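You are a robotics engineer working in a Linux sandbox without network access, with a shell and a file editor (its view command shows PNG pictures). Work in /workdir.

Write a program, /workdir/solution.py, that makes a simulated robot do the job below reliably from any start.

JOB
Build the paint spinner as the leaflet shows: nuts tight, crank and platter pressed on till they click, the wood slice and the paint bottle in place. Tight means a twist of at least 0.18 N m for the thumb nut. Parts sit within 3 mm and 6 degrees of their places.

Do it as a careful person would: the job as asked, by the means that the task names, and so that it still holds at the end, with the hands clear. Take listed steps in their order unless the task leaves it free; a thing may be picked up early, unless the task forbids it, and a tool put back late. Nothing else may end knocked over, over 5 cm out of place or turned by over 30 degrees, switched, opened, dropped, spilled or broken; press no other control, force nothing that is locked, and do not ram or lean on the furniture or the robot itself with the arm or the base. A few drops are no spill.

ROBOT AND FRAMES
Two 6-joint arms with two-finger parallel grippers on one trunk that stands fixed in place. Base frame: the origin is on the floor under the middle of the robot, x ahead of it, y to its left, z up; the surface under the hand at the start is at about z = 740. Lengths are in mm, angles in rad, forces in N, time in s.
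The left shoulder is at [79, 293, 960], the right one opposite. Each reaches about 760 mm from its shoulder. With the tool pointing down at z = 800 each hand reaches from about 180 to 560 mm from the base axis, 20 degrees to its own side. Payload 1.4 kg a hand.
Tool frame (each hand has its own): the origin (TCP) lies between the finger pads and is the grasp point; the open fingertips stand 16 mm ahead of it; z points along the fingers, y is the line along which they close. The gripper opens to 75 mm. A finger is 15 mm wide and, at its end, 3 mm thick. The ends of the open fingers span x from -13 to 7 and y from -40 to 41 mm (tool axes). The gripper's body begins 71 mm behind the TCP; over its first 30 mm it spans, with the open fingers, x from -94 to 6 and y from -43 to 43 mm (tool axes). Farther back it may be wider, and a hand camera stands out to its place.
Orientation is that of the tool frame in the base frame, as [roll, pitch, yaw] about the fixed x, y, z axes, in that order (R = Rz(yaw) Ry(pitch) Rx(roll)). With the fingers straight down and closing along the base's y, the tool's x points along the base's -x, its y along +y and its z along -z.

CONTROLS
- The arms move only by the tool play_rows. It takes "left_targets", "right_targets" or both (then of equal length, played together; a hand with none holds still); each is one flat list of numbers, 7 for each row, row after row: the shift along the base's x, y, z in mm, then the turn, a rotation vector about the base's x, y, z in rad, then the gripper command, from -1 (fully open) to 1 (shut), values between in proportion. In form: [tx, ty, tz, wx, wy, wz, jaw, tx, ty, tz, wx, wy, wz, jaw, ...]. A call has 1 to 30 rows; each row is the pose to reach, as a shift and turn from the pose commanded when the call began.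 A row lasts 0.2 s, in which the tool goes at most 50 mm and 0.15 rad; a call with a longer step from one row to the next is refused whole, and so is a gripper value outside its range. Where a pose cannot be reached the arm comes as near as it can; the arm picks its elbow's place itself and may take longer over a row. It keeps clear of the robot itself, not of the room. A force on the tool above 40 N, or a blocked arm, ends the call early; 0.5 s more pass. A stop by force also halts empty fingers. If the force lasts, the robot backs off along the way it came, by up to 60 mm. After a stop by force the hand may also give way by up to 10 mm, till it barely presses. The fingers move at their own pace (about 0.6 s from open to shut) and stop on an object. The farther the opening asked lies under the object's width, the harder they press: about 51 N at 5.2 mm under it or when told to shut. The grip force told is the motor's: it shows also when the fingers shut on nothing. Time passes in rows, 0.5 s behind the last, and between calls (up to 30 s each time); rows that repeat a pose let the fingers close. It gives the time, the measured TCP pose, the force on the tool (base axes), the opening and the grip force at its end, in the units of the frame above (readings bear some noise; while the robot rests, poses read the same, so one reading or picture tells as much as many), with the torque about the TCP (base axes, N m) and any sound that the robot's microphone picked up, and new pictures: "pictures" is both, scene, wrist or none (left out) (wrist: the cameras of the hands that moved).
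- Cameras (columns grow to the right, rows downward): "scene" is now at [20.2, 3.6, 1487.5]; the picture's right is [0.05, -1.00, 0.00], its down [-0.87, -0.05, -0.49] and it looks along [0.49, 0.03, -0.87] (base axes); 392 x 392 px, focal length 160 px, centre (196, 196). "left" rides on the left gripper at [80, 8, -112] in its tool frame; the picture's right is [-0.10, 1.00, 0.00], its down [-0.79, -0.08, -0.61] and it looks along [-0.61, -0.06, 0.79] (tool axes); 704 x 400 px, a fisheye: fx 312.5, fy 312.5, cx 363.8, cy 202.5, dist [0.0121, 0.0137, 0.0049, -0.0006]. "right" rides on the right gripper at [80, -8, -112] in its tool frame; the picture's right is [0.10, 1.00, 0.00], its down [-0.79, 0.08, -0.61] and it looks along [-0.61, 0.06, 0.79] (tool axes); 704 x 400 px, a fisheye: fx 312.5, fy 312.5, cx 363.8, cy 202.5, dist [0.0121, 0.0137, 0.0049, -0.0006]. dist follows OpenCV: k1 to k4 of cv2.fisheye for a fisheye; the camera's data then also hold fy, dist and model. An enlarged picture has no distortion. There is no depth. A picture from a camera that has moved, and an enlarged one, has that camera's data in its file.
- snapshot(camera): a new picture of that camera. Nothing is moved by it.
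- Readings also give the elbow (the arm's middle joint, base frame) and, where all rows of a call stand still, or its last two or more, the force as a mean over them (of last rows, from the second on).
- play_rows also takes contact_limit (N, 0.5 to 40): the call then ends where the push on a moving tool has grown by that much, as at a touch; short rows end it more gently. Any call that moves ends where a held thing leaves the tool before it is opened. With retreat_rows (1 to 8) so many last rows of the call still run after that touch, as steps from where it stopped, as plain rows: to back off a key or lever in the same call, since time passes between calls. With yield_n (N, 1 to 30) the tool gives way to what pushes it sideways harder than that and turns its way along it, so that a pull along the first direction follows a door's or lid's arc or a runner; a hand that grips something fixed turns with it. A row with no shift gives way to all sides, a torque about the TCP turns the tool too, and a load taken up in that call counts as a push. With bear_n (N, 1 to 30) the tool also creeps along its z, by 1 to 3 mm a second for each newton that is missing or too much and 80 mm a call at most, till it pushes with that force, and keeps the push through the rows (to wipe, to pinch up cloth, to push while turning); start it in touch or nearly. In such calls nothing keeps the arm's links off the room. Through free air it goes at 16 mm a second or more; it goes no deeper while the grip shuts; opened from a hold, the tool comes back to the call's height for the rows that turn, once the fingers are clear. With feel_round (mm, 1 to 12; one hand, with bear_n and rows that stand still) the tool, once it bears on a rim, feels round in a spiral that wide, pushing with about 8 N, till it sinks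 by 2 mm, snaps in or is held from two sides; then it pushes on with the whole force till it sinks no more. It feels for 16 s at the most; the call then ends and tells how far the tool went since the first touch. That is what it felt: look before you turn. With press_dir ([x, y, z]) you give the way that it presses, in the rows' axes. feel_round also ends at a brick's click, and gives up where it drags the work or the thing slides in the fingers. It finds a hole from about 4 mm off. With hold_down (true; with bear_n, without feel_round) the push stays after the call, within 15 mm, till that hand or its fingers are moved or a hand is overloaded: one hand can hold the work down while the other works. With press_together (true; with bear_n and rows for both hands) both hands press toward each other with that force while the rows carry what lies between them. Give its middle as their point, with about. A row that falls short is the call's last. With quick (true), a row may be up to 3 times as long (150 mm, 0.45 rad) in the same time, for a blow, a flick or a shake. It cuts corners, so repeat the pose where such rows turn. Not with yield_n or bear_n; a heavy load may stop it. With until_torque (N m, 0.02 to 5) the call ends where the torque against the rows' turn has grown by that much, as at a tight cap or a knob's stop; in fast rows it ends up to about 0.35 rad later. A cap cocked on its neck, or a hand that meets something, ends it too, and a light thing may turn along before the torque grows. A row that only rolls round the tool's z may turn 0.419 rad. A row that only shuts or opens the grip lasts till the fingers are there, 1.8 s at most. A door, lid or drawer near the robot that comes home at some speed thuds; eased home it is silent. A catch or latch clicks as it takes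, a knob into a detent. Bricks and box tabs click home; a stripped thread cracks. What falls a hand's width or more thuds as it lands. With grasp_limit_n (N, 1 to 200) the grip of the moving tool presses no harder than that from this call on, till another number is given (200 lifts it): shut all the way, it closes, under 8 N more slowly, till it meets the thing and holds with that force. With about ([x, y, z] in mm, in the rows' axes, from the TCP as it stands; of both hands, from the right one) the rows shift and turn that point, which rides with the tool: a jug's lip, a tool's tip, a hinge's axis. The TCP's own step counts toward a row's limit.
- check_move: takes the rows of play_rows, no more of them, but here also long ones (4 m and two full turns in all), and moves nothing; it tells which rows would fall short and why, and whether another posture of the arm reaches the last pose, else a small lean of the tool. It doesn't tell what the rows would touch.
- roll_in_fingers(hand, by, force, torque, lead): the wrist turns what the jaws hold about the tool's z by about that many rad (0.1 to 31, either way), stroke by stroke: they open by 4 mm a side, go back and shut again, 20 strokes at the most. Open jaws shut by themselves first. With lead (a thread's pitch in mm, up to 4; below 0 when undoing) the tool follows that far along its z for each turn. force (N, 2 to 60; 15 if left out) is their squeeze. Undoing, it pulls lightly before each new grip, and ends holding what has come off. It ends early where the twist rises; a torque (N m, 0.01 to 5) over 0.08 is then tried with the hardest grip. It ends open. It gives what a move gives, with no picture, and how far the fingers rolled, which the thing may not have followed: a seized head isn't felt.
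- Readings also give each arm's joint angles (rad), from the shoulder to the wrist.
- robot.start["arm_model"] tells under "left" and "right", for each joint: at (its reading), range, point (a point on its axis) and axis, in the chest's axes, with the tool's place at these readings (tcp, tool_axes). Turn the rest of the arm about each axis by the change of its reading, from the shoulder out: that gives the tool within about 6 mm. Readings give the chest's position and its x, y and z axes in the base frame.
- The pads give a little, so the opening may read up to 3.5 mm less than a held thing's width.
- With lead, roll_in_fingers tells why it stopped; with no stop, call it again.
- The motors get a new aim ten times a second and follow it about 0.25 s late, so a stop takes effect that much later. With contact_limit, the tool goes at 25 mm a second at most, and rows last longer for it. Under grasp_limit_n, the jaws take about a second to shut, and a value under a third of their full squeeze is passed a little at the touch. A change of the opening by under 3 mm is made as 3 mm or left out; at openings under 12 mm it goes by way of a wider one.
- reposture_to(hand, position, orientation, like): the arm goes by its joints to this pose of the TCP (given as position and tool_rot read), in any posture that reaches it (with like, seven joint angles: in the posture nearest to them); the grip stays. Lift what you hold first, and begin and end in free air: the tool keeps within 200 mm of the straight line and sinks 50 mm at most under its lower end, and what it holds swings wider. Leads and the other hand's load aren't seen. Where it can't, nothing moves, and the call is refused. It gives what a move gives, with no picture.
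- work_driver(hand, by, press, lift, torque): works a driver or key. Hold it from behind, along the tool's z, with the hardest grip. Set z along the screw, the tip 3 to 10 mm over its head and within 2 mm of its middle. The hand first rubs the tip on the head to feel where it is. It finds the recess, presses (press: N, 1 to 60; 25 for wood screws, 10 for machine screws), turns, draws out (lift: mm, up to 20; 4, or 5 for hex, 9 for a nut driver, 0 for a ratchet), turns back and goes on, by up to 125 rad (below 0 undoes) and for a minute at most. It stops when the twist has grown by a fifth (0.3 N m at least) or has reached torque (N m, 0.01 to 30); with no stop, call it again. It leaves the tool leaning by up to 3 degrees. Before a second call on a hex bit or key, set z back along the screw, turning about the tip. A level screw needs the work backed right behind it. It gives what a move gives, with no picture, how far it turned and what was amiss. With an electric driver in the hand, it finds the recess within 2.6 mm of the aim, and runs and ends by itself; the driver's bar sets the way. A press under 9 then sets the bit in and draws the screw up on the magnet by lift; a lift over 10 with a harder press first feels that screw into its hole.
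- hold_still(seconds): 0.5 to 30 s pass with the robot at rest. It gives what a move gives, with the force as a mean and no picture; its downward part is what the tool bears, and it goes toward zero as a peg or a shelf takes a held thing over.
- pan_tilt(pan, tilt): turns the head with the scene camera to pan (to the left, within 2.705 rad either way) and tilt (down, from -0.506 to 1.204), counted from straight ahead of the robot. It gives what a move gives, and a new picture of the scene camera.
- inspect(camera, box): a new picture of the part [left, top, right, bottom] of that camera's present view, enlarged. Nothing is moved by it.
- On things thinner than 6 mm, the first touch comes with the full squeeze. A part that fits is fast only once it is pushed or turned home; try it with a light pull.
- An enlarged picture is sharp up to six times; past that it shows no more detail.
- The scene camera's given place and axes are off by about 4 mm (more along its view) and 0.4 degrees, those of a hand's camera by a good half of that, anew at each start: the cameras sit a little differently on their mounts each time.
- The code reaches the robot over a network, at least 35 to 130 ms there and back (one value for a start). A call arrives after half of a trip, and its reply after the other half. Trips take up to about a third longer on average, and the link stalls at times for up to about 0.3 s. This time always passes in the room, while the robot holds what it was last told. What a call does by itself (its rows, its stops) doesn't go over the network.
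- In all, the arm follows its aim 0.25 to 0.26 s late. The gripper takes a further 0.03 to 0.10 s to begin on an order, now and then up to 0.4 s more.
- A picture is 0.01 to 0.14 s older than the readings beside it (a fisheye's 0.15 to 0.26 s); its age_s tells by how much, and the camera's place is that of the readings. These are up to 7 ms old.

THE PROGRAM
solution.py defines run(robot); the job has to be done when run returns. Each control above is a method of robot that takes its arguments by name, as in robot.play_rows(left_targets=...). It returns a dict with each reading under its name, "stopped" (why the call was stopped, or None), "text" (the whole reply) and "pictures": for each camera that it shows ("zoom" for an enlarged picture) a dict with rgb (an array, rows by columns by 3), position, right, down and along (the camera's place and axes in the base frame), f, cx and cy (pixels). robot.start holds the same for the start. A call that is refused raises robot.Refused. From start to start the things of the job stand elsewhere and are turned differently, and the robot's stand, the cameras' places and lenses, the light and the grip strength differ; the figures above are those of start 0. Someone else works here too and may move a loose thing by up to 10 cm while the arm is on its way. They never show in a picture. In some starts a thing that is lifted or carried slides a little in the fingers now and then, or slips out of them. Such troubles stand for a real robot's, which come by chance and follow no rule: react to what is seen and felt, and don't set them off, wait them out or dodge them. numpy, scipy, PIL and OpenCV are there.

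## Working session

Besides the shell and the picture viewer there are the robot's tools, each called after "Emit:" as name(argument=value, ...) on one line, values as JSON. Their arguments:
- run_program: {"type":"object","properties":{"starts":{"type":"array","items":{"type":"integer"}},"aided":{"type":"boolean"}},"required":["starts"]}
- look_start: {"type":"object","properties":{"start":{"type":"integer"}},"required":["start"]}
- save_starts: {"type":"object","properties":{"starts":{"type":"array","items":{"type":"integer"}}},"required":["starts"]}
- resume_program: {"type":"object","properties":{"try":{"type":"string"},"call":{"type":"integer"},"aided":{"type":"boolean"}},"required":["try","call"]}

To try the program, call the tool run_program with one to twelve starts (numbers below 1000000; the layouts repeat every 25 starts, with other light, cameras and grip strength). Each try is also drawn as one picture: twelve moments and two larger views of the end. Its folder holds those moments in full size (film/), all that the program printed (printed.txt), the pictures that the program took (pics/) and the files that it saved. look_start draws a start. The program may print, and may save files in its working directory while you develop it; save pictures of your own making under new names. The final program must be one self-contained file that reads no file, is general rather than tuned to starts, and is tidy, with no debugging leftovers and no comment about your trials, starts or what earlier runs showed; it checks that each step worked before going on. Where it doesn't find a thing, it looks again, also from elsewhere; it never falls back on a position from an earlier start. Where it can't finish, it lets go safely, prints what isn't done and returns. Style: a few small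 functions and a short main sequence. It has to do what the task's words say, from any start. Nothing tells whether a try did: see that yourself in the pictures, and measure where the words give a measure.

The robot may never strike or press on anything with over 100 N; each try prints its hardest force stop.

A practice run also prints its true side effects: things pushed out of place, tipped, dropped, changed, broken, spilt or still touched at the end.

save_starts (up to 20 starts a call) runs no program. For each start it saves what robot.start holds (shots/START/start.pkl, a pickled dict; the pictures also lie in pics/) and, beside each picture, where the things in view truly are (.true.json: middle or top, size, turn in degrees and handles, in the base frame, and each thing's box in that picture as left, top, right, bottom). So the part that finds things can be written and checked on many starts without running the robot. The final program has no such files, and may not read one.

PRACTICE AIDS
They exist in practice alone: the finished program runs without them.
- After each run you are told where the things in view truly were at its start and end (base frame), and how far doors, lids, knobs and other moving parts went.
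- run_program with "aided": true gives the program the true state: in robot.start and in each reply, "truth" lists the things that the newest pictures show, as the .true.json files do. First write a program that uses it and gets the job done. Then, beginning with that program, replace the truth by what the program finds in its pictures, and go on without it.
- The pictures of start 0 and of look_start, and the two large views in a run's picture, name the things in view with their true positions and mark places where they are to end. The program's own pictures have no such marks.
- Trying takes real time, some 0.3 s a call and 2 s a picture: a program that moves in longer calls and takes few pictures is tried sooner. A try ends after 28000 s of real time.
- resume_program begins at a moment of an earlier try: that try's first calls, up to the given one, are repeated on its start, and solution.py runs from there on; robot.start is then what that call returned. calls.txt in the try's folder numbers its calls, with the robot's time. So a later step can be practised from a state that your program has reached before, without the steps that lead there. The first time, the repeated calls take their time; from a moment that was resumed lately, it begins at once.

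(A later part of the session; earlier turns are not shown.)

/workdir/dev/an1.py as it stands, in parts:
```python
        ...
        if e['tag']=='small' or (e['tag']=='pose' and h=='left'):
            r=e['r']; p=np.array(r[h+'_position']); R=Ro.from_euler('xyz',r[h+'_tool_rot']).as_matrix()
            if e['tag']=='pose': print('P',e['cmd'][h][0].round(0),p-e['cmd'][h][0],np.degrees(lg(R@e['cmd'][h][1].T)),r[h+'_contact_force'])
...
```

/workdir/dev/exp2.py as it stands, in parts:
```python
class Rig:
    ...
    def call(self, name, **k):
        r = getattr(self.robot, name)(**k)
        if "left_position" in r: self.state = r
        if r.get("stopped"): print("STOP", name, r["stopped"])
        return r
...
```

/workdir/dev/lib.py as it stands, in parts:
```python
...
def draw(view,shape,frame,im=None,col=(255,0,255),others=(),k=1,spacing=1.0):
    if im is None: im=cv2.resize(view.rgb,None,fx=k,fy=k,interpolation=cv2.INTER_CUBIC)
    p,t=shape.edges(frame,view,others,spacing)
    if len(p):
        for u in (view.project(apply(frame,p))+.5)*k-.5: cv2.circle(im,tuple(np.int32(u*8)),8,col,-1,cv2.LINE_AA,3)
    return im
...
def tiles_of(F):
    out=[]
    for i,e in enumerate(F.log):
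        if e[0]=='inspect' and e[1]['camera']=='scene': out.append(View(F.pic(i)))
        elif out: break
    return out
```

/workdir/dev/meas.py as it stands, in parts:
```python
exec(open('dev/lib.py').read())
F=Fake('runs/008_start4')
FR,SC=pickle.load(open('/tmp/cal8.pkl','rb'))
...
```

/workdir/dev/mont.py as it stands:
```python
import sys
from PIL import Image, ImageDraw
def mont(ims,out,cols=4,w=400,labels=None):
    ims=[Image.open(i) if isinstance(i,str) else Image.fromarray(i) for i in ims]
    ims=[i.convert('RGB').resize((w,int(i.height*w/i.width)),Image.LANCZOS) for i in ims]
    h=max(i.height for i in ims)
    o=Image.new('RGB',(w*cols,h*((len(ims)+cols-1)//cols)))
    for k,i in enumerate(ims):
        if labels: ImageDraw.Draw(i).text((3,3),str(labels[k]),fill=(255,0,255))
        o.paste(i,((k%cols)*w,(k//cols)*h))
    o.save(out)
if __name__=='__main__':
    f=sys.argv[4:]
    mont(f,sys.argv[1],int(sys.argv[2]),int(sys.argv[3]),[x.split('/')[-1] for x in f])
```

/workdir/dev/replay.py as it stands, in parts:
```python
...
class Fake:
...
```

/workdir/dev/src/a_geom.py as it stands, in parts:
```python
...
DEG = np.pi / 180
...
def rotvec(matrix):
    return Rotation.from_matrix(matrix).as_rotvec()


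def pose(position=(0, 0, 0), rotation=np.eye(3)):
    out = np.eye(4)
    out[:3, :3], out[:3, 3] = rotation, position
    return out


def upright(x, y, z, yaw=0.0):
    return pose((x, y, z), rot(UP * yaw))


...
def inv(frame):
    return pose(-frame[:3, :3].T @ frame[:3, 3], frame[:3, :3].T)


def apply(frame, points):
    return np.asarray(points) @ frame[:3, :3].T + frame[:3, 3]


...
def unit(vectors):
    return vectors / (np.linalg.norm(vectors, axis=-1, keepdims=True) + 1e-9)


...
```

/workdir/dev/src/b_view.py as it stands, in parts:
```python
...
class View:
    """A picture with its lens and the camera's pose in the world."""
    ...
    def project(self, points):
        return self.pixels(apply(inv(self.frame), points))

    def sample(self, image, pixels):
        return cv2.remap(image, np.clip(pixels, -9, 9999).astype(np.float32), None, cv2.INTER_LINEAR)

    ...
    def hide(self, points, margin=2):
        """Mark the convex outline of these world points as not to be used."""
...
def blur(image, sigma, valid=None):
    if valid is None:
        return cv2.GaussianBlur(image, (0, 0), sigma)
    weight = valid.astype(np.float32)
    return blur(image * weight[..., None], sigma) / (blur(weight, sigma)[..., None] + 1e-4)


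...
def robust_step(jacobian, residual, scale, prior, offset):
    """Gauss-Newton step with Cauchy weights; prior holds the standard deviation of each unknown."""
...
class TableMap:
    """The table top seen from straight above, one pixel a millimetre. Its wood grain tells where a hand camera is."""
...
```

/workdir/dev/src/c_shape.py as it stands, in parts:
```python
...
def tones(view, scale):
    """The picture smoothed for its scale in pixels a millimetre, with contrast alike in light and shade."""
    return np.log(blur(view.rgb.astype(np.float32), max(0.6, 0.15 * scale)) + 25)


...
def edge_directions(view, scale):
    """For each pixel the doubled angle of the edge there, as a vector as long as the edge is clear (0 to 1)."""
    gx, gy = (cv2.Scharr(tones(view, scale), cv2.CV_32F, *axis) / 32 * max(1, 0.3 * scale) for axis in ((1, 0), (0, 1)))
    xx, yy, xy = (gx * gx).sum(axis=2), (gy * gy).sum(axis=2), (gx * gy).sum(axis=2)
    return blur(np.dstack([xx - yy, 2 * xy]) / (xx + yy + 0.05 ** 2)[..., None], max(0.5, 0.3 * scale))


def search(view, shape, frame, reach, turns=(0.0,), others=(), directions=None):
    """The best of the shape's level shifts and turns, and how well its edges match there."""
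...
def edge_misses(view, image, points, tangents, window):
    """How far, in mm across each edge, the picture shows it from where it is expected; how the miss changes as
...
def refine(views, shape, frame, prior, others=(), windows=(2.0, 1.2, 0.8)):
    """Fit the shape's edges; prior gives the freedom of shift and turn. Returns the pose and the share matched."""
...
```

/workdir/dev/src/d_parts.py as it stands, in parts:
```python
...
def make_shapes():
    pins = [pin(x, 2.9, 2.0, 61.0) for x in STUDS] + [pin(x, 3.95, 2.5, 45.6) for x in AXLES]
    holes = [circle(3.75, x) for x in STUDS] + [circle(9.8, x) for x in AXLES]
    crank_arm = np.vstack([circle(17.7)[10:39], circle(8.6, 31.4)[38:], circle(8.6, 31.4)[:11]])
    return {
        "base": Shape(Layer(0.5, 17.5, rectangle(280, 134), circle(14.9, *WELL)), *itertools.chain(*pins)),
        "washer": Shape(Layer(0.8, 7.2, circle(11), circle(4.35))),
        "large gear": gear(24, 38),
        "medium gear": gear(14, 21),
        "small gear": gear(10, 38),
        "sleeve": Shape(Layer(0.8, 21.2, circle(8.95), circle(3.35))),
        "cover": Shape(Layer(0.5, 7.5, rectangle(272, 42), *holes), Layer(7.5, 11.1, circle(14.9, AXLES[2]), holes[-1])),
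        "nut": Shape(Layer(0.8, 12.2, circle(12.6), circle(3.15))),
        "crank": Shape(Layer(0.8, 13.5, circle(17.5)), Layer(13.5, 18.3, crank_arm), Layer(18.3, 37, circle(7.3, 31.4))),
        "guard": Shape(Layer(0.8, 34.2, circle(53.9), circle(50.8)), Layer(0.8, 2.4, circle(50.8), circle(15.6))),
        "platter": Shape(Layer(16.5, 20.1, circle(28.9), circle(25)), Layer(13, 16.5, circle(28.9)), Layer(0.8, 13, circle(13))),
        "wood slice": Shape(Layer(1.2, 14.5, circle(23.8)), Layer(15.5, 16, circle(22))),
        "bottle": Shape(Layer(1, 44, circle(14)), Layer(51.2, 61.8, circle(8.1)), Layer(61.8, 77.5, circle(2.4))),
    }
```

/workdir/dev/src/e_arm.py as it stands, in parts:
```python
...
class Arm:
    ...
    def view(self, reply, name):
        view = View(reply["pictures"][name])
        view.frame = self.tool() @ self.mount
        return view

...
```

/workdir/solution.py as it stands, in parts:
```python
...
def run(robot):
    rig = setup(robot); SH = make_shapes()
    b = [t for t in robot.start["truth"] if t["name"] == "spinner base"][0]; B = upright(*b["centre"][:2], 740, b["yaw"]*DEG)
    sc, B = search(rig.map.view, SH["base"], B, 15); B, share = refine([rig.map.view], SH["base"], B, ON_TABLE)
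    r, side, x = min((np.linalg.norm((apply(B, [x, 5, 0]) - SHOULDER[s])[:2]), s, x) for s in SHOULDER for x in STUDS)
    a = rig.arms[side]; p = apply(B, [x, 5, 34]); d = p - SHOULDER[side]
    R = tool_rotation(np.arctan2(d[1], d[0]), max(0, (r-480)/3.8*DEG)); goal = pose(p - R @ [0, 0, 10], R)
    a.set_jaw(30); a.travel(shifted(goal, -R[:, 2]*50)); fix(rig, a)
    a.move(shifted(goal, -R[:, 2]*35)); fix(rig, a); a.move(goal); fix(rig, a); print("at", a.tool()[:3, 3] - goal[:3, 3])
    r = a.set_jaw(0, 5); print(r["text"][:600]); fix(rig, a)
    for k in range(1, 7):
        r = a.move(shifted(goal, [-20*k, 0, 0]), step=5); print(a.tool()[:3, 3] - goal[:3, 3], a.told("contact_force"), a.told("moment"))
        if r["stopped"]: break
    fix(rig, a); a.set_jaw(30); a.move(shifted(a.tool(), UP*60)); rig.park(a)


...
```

View /tmp/o.png

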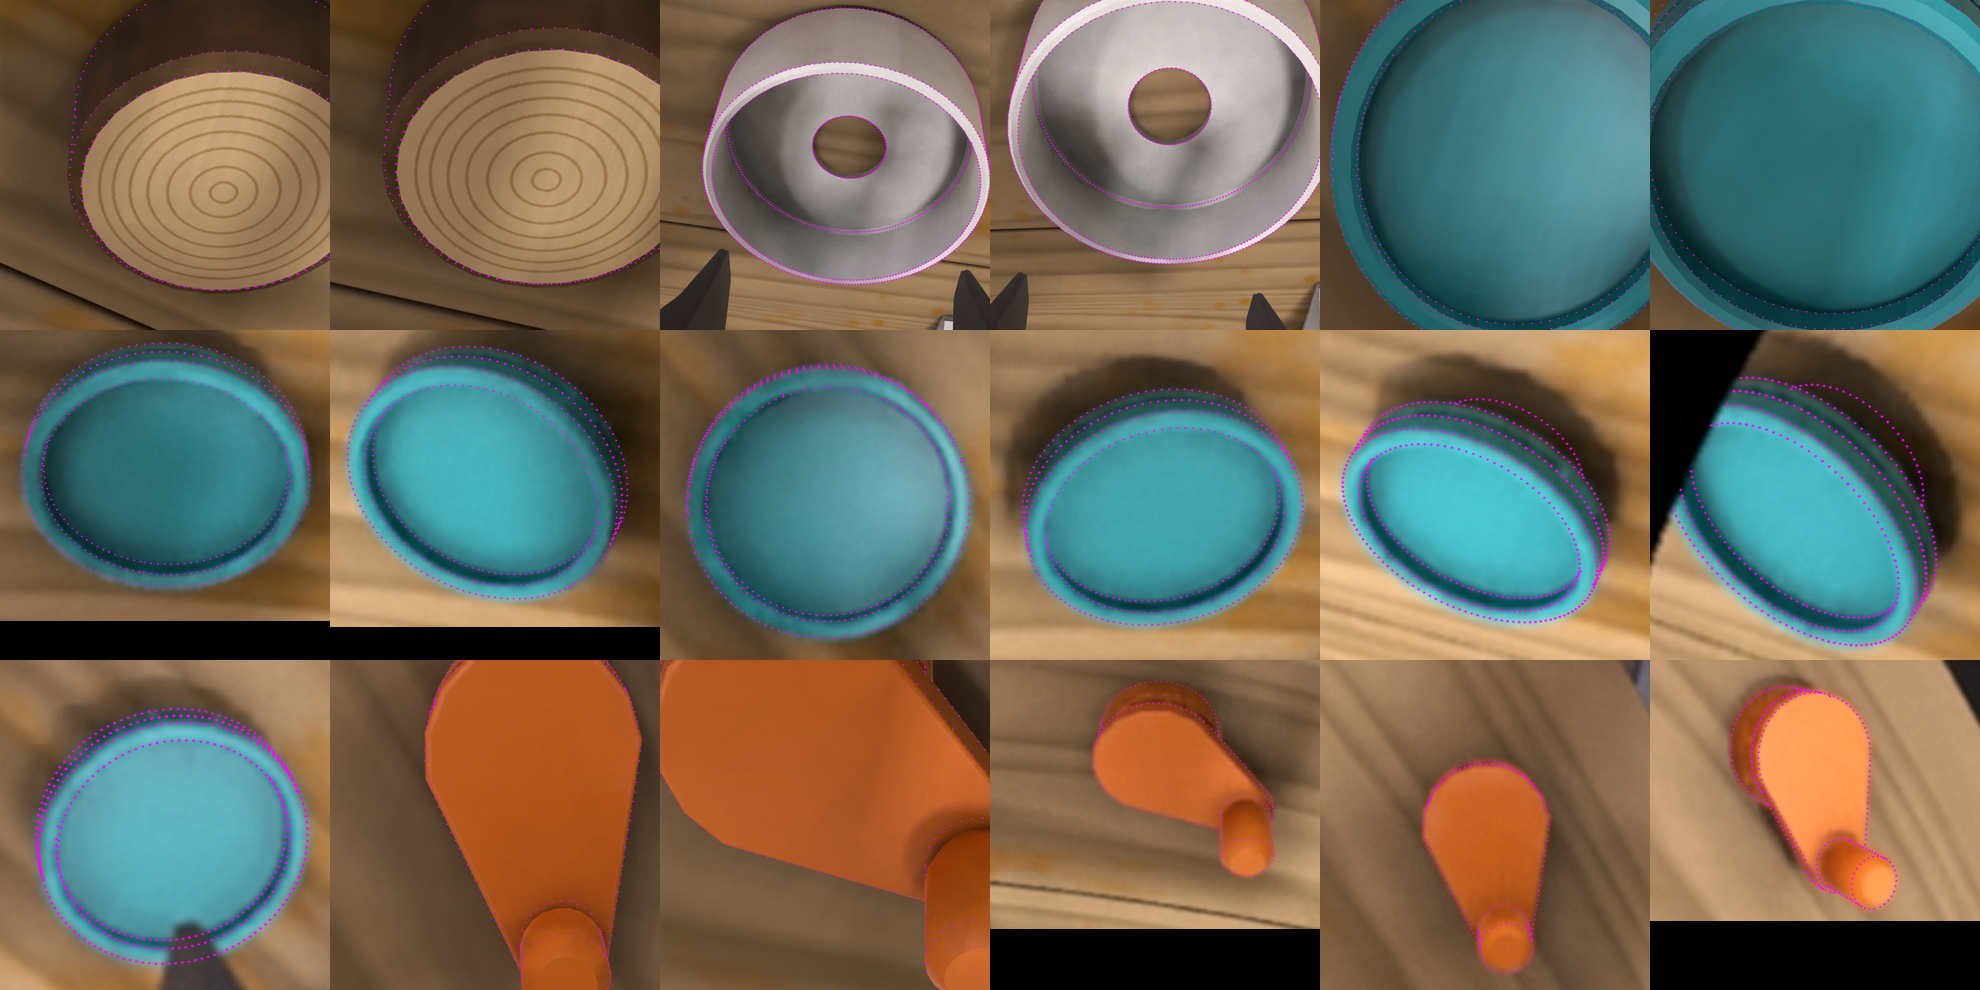

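View /tmp/o2.png

```text
The path /tmp/o2.png does not exist. Please provide a valid path.
```

```bash
cd /workdir; python -c "
exec(open('dev/lib.py').read())
ims=[np.clip(TableMap(tiles_of(Fake(r))).rgb,0,255).astype(np.uint8)[::-1,::-1][80:] for r in ('runs/009_start3','runs/009_start16')]
mont(ims,'/tmp/o.png',1,1100)
ims=[]
for s in range(25):
    v=View(pickle.load(open(f'shots/{s}/start.pkl','rb'))['pictures']['scene']); g=TableMap([v]); ims.append(np.clip(g.rgb,0,255).astype(np.uint8)[::-1,::-1])
mont(ims,'/tmp/o2.png',5,400,labels=range(25))
"
```

```text
(no output)
```

View /tmp/o.png

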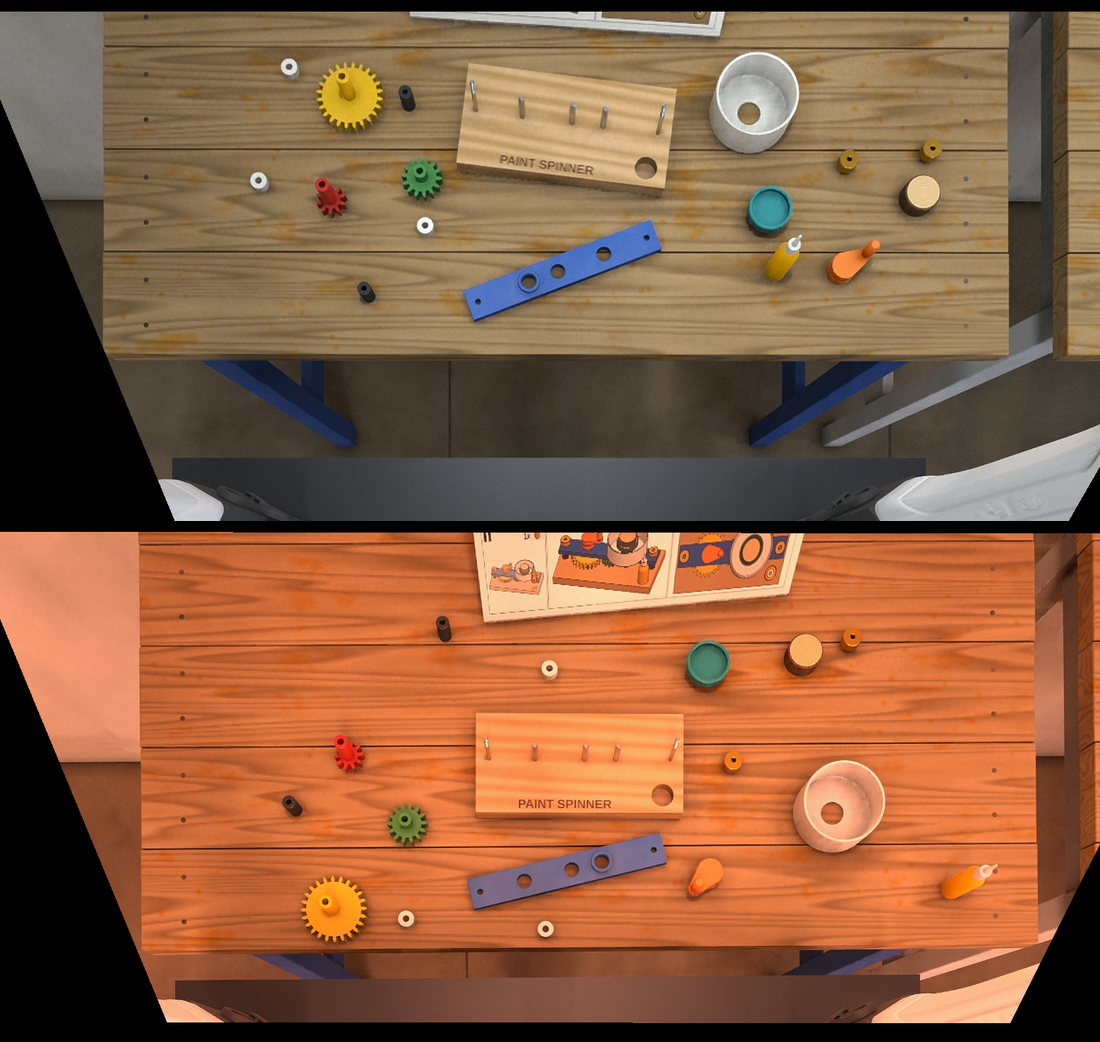

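View /tmp/o2.png

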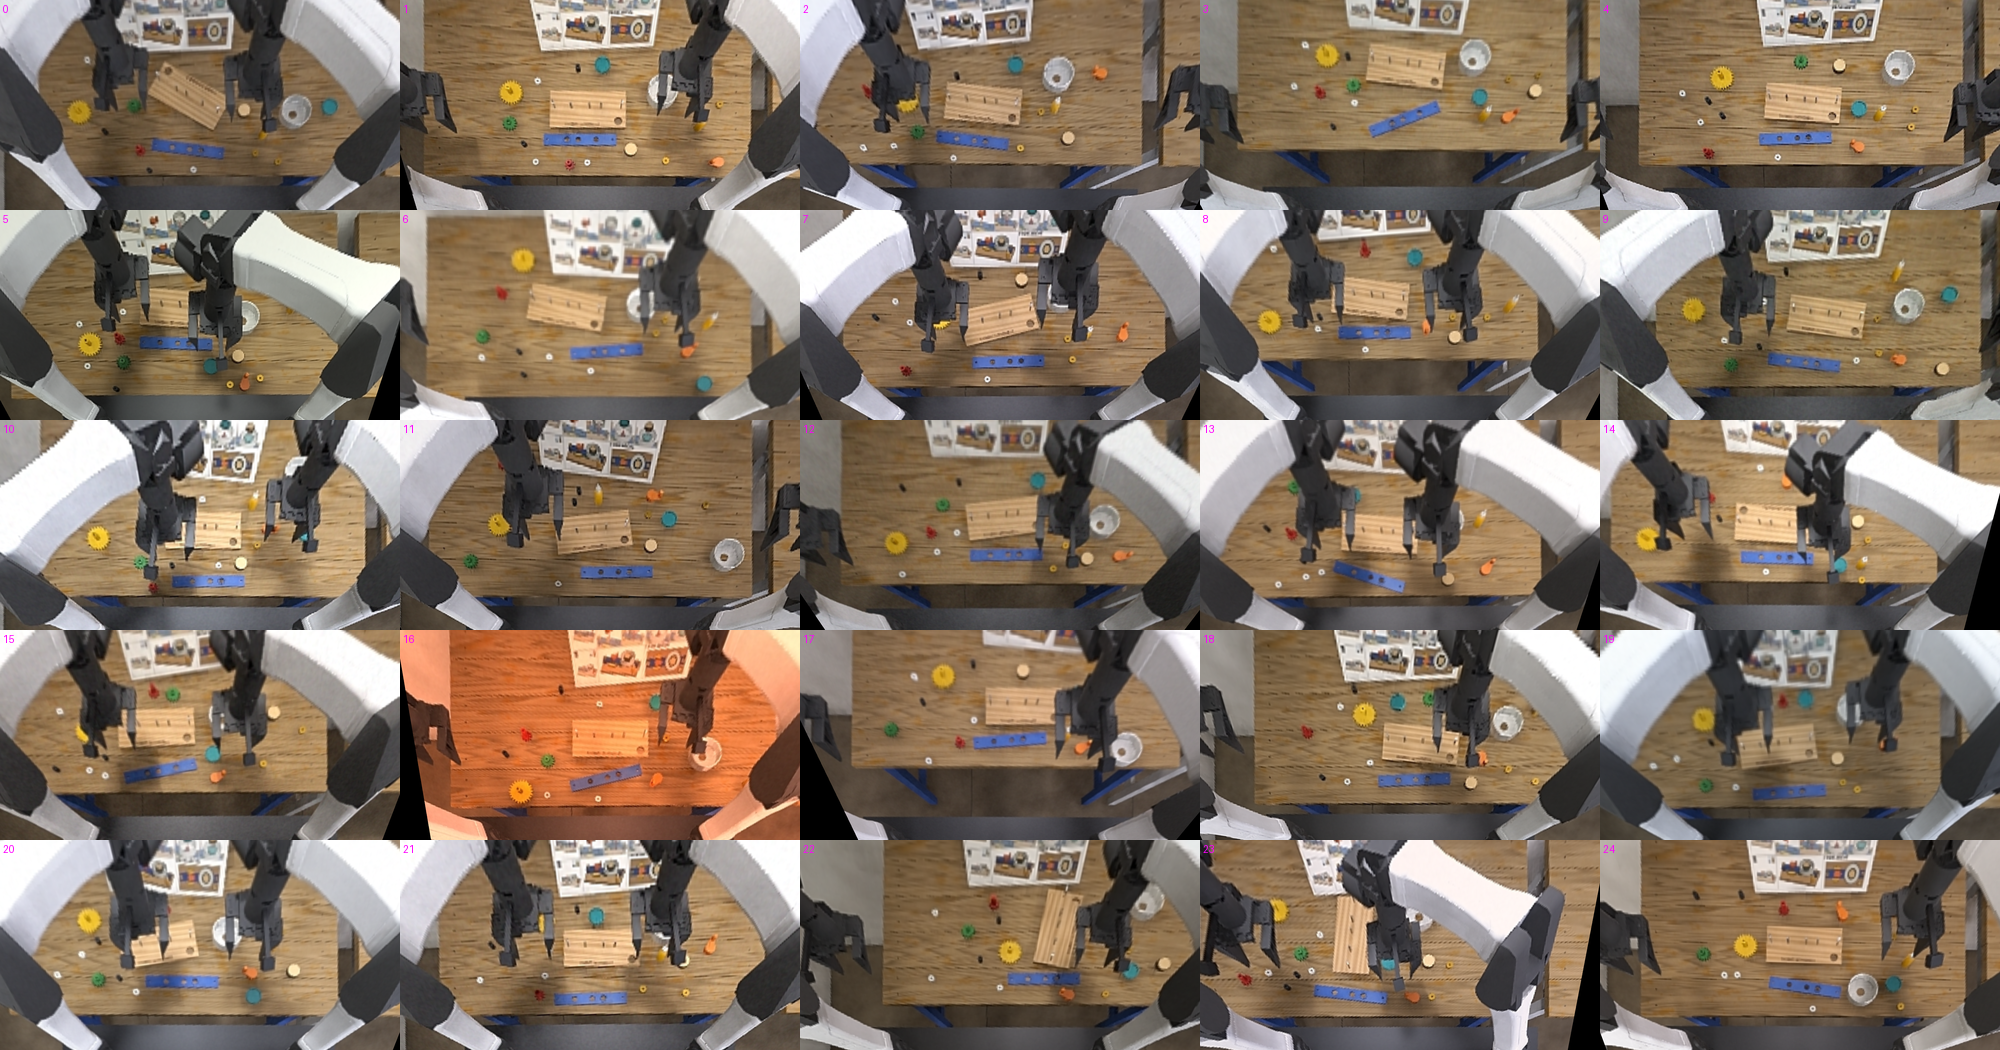

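```bash
cd /workdir; cat > /tmp/c1.py <<'E'
exec(open('dev/lib.py').read())
import json
SH=make_shapes()
NAMES={'spinner base':'base','thick washer':'washer','spacer sleeve':'sleeve','gear cover':'cover','thumb nut':'nut','splash guard':'guard','bare wood slice':'wood slice','paint dropper bottle':'bottle'}
for r in ('runs/008_start4','runs/009_start3','runs/009_start16'):
    F=Fake(r); M=TableMap(tiles_of(F)); D=edge_directions(M.view,1)
    l=np.log(blur(M.rgb,.7)+10); w=np.median(l[300:600,300:1200].reshape(-1,3),axis=0); l-=w
    c=np.dstack([l[...,1],l[...,0]-l[...,1],l[...,1]-l[...,2]])
    print(r,np.exp(w)-10,'wood',np.percentile(c[300:600,300:1200].reshape(-1,3),[16,84],axis=0).ravel(),'floor',np.median(c[95:105,650:850].reshape(-1,3),axis=0))
    T=F.start['truth']+[dict(name='platter',centre={'4':(482,-224),'3':(517,-294),'6':(608,-219)}[r[-1]],yaw=0)]
    for t in T:
        k=NAMES.get(t['name'],t['name']); s=SH[k]; f=upright(*t['centre'][:2],740,t['yaw']*DEG)
        if k=='crank': f=f@upright(-11,0,0)
        sc,f=search(M.view,s,f,12,np.arange(8)/8*2*np.pi/dict(l=24,m=14,s=10)[k[0]] if 'gear' in k else (0,),directions=D)
        M.view.free[:]=1
        for L in s.layers[:3]: M.view.hide(apply(f,np.vstack([np.c_[L.loops[0],0*L.loops[0][:,0]+z] for z in (L.low,L.high)])),0)
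        m=cv2.erode(1-M.view.free,np.ones((3,3)))>0; M.view.free[:]=1
        print('  %-12s %.2f'%(k,sc),np.median(c[m],axis=0),np.percentile(c[m],75,axis=0)-np.percentile(c[m],25,axis=0))
E
python /tmp/c1.py
```

```text
runs/008_start4 [159.73 131.34  93.15] wood [-0.17 -0.02 -0.05  0.23  0.03  0.04] floor [-0.83 -0.05 -0.16]
  base         0.71 [ 0.28  0.   -0.05] [0.13 0.03 0.06]
  washer       0.83 [ 0.49 -0.18 -0.31] [0.48 0.03 0.02]
  large gear   0.59 [0.28 0.02 0.98] [0.43 0.03 0.28]
  washer       0.80 [ 0.45 -0.18 -0.3 ] [0.51 0.02 0.02]
  medium gear  0.58 [-0.04 -0.71  0.18] [0.56 0.21 0.09]
  washer       0.87 [ 0.59 -0.19 -0.32] [0.28 0.02 0.02]
  small gear   0.60 [-1.05  0.82 -0.15] [0.55 0.22 0.17]
  sleeve       0.87 [-1.09 -0.15 -0.33] [0.54 0.1  0.09]
  sleeve       0.88 [-1.11 -0.15 -0.32] [0.51 0.09 0.1 ]
  cover        0.87 [-0.07 -0.48 -0.79] [0.08 0.05 0.03]
  guard        0.82 [ 0.28 -0.18 -0.3 ] [0.3  0.05 0.04]
  wood slice   0.87 [ 0.43 -0.03 -0.04] [0.92 0.1  0.08]
  bottle       0.72 [0.06 0.12 1.39] [0.31 0.12 1.43]
  nut          0.76 [0.17 0.06 0.57] [0.77 0.09 0.14]
  nut          0.75 [0.24 0.05 0.58] [0.84 0.08 0.13]
  crank        0.72 [0.14 0.29 0.21] [0.37 0.09 0.06]
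  platter      0.84 [ 0.14 -0.99 -0.38] [0.21 0.07 0.01]
runs/009_start3 [150.29 124.35  88.28] wood [-0.15 -0.02 -0.04  0.18  0.03  0.06] floor [-0.74 -0.06 -0.14]
  base         0.54 [ 0.27  0.   -0.01] [0.14 0.03 0.06]
  washer       0.78 [ 0.63 -0.18 -0.29] [0.38 0.02 0.02]
  large gear   0.55 [0.3  0.02 1.01] [0.36 0.02 0.25]
  washer       0.81 [ 0.5  -0.18 -0.29] [0.48 0.01 0.01]
  medium gear  0.57 [ 0.01 -0.72  0.19] [0.51 0.17 0.07]
  washer       0.80 [ 0.48 -0.18 -0.29] [0.55 0.01 0.02]
  small gear   0.60 [-0.98  0.86 -0.1 ] [0.5  0.25 0.15]
  sleeve       0.85 [-0.91 -0.17 -0.3 ] [0.55 0.09 0.12]
  sleeve       0.88 [-1.05 -0.16 -0.29] [0.48 0.09 0.1 ]
  cover        0.83 [-0.07 -0.51 -0.8 ] [0.07 0.05 0.04]
  guard        0.80 [ 0.3  -0.18 -0.28] [0.27 0.04 0.03]
  wood slice   0.89 [ 0.44 -0.03 -0.04] [0.98 0.09 0.07]
  bottle       0.72 [0.08 0.12 1.53] [0.29 0.16 1.71]
  nut          0.71 [-0.05  0.07  0.61] [0.58 0.08 0.14]
  nut          0.69 [-0.01  0.07  0.59] [0.65 0.09 0.14]
  crank        0.73 [0.07 0.36 0.38] [0.45 0.08 0.11]
  platter      0.83 [ 0.13 -0.99 -0.36] [0.23 0.08 0.01]
runs/009_start16 [218.96 115.84  61.35] wood [-0.14 -0.11 -0.05  0.18  0.03  0.04] floor [-0.5  -0.06 -0.16]
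  base         0.61 [ 0.26 -0.14 -0.04] [0.13 0.12 0.06]
  washer       0.89 [ 0.52 -0.4  -0.32] [0.28 0.1  0.03]
  large gear   0.51 [ 0.22 -0.09  0.85] [0.28 0.15 0.24]
  washer       0.79 [ 0.54 -0.44 -0.32] [0.42 0.24 0.03]
  medium gear  0.58 [ 0.01 -0.68  0.17] [0.39 0.18 0.08]
  washer       0.88 [ 0.51 -0.38 -0.31] [0.31 0.1  0.03]
  small gear   0.58 [-0.87  0.82 -0.11] [0.41 0.31 0.18]
  sleeve       0.84 [-0.98 -0.12 -0.32] [0.36 0.1  0.1 ]
  sleeve       0.87 [-0.98 -0.12 -0.3 ] [0.39 0.09 0.08]
  cover        0.85 [-0.09 -0.45 -0.78] [0.07 0.04 0.03]
  guard        0.84 [ 0.27 -0.19 -0.31] [0.28 0.13 0.04]
  wood slice   0.82 [ 0.38 -0.27 -0.04] [0.93 0.34 0.08]
  bottle       0.68 [0.11 0.03 1.35] [0.29 0.27 1.18]
  nut          0.75 [0.04 0.05 0.63] [0.47 0.06 0.2 ]
  nut          0.69 [-0.08  0.06  0.63] [0.55 0.12 0.26]
  crank        0.70 [ 0.14 -0.01  0.23] [0.17 0.15 0.03]
  platter      0.82 [ 0.07 -1.05 -0.37] [0.24 0.08 0.01]
```

```bash
cd /workdir; cat > /tmp/f1.py <<'E'
exec(open('dev/lib.py').read())
V={'left':[],'right':[]}
for s in range(25):
    st=pickle.load(open(f'shots/{s}/start.pkl','rb'))
    for side in V:
        v=View(st['pictures'][side]); T=pose(st[side+'_position'],Rotation.from_euler('xyz',st[side+'_tool_rot']).as_matrix())
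        v.frame=inv(T)@v.frame; V[side].append(v)
        if s<3: print(side,v.frame[:3,3],rotvec(v.frame[:3,:3]),v.focal,v.centre,st[side+'_width'])
ims=[]
for side in V:
    acc=[]
    for v in V[side]:
        Y,Zz=np.meshgrid(np.arange(-100,100,1/8),np.arange(25,-75,-1/8)); P=np.dstack([0*Y+6,Y,Zz])
        acc.append(v.sample(v.rgb,v.project(P)))
    im=np.median(acc,axis=0).astype(np.uint8); im=(255*(im/255)**.6).astype(np.uint8)
    for k in range(-100,100,10): im[:,(k+100)*8]=(0,200,200); cv2.putText(im,str(k),((k+100)*8+2,12),0,.4,(255,0,255))
    for k in range(20,-75,-10): im[(25-k)*8]=(0,200,200); cv2.putText(im,str(k),(2,(25-k)*8-2),0,.4,(255,0,255))
    ims.append(im)
mont(ims,'/tmp/o.png',1,1600)
pickle.dump({s:[(v.rgb,v.focal,v.centre,v.dist,v.frame) for v in V[s]] for s in V},open('/tmp/fv.pkl','wb'))
E
python /tmp/f1.py
```

```text
left [  79.91    7.69 -111.8 ] [-0.5  -0.55  1.6 ] 312.5 [363.3 202. ] 74.9
right [  79.69   -7.64 -111.71] [-0.53 -0.48  1.42] 312.5 [363.3 202. ] 74.9
left [  79.93    8.43 -111.56] [-0.5  -0.55  1.6 ] 312.5 [363.3 202. ] 75.0
right [  79.27   -7.49 -111.63] [-0.53 -0.48  1.41] 312.5 [363.3 202. ] 75.0
left [  78.63    7.93 -111.97] [-0.5  -0.55  1.6 ] 312.5 [363.3 202. ] 75.0
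right [  79.02   -8.19 -111.46] [-0.53 -0.48  1.42] 312.5 [363.3 202. ] 75.0
```

View /tmp/o.png

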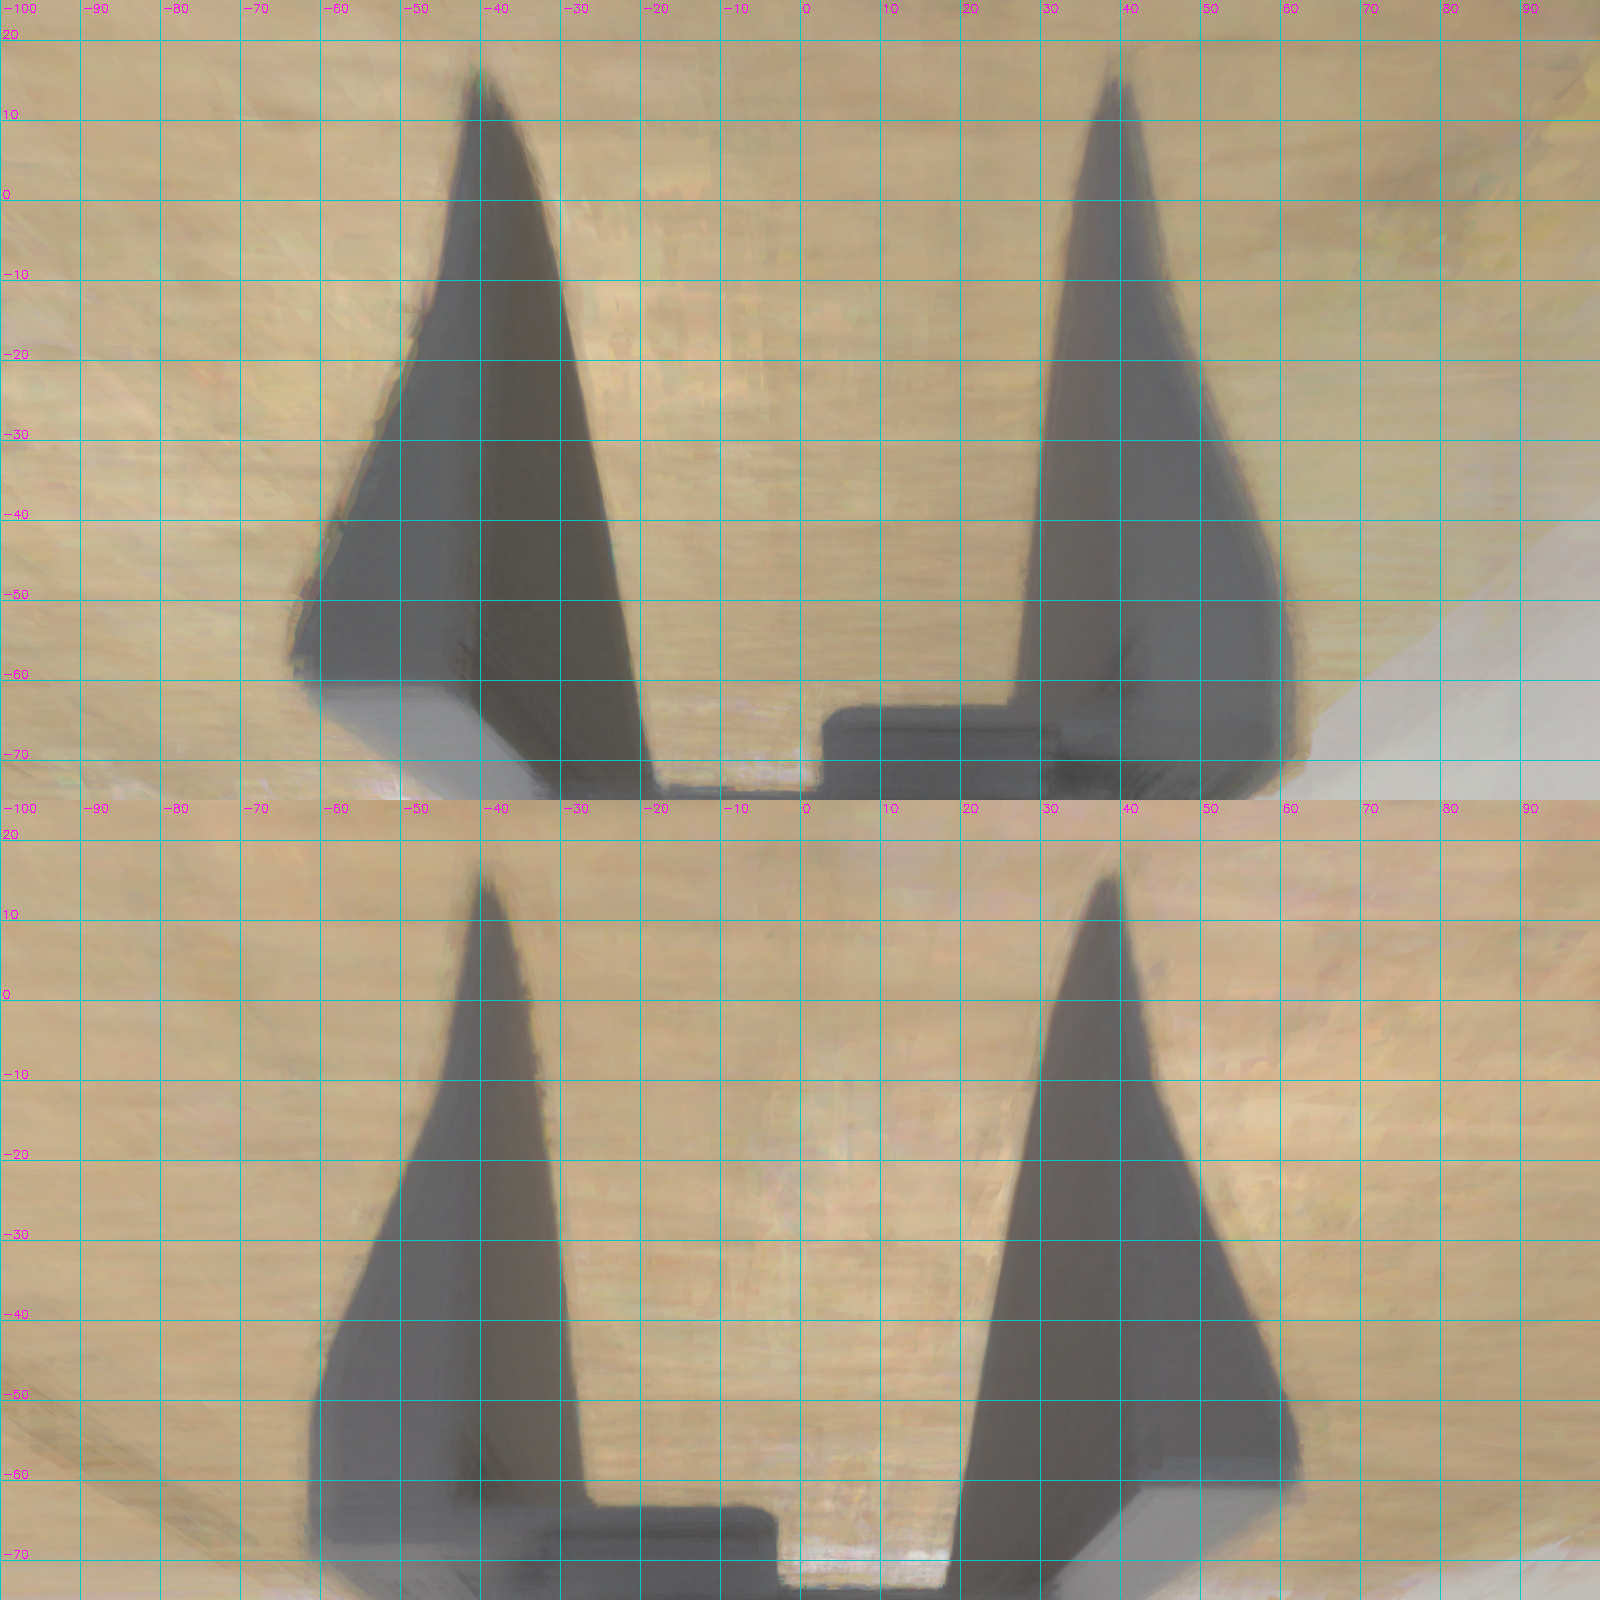

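```bash
cd /workdir; cat > /tmp/f2.py <<'E'
exec(open('dev/lib.py').read())
D=pickle.load(open('/tmp/fv.pkl','rb')); V=[]
for side in D:
    for rgb,f,c,dist,fr in D[side]:
        v=View(dict(rgb=rgb,f=f,cx=c[0]+.5,cy=c[1]+.5,dist=dist,position=fr[:3,3],right=fr[:3,0],down=fr[:3,1],along=fr[:3,2])); V.append(v)
FINGER=np.array([[16,5.5,-6,2],[10,6,-11,3.5],[0,7,-20,5],[-10,8,-29,6.5],[-28,9,-48,13],[-45,10,-70,20.]])
class Wire:
    def __init__(s,F,w=75):
        z,near,far,t=F.T; P=[];T=[]
        for sg in(1,-1):
            line=np.vstack([np.c_[far,0*z+sg*w/2,z][::-1],[[near[0],sg*w/2,z[0]]],np.c_[near,sg*(w/2+t),z]])
            for a,b in zip(line,line[1:]):
                P.append(a+(b-a)*(np.arange(8)[:,None]+.5)/8); T.append(np.tile(unit(b-a),(8,1)))
        s.p,s.t=np.vstack(P),np.vstack(T)
    def edges(s,*a): return s.p,s.t
fr=[np.eye(4) for v in V]; IM=[tones(v,2) for v in V]
for it in range(5):
    Wi=Wire(FINGER); sh=[]
    for k,v in enumerate(V):
        fr[k],s=refine([v],Wi,fr[k],(3,3,3,1e-5,1e-5,1e-5),windows=(5,3,1.5,1) if it==0 else (2,1)); sh.append(s)
    t=np.array([f[:3,3] for f in fr]); print(it,t[:25].mean(0),t[25:].mean(0),t.std(0),np.mean(sh),np.min(sh))
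    for f in fr: f[:3,3]-=t.mean(0)
    A=[];b=[]; J=[]
    for i in range(len(FINGER)):
        for j in (2,3):
            G=FINGER.copy(); G[i,j]+=.01; J.append((Wire(G).p-Wi.p)/.01)
    G=FINGER.copy(); G[0,1]+=.01; J.append((Wire(G).p-Wi.p)/.01)
    J=np.stack(J,2)
    for v,f,im in zip(V,fr,IM):
        m,ch,cl=edge_misses(v,im,apply(f,Wi.p),Wi.t,2.5 if it<2 else 1.2); A.append((ch[:,None]@J)[:,0]*cl[:,None]); b.append(m*cl)
    st=robust_step(np.vstack(A),np.concatenate(b),.3,np.ones(J.shape[2])*3,np.zeros(J.shape[2]))[0]
    FINGER[:,2:]+=st[:-1].reshape(-1,2); FINGER[0,1]+=st[-1]
print(FINGER); print(np.round(sh,2))
ims=[]
for k in (0,7,16,25,33,41):
    im=draw(V[k],Wire(FINGER),fr[k],k=4); ims.append(im[500:1200,900:2100])
mont(ims,'/tmp/o.png',2,900)
E
python /tmp/f2.py
```

```text
0 [ 0.68 -0.2  -2.65] [ 0.31 -0.3  -1.72] [1.9  1.3  2.33] 0.4902524130840122 0.4368209205737353
1 [ 0.21 -0.1  -0.54] [-0.14 -0.33  0.31] [1.85 1.3  2.44] 0.7323900389309008 0.6394873748928408
2 [ 0.25 -0.09 -0.74] [-0.11 -0.35  0.14] [1.85 1.3  2.45] 0.7542097438670781 0.6473171593199375
3 [ 0.25 -0.09 -0.73] [-0.1  -0.35  0.13] [1.85 1.3  2.45] 0.7526906122607457 0.6595141734099124
4 [ 0.25 -0.09 -0.73] [-0.1  -0.35  0.14] [1.84 1.3  2.45] 0.7536688217933406 0.6608558733833925
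[[ 16.     5.62  -1.91   2.88]
 [ 10.     6.    -8.85   3.74]
 [  0.     7.   -17.15   4.73]
 [-10.     8.   -23.9    5.39]
 [-28.     9.   -34.79  10.81]
 [-45.    10.   -75.83  17.1 ]]
[0.74 0.75 0.75 0.75 0.78 0.73 0.77 0.73 0.71 0.78 0.77 0.78 0.77 0.77 0.8  0.73 0.72 0.7  0.7  0.76 0.69 0.81 0.66 0.68 0.8  0.75 0.78 0.66 0.77 0.8  0.81 0.76 0.71
 0.77 0.76 0.75 0.8  0.79 0.75 0.81 0.74 0.75 0.8  0.77 0.73 0.78 0.76 0.78 0.77 0.71]
```

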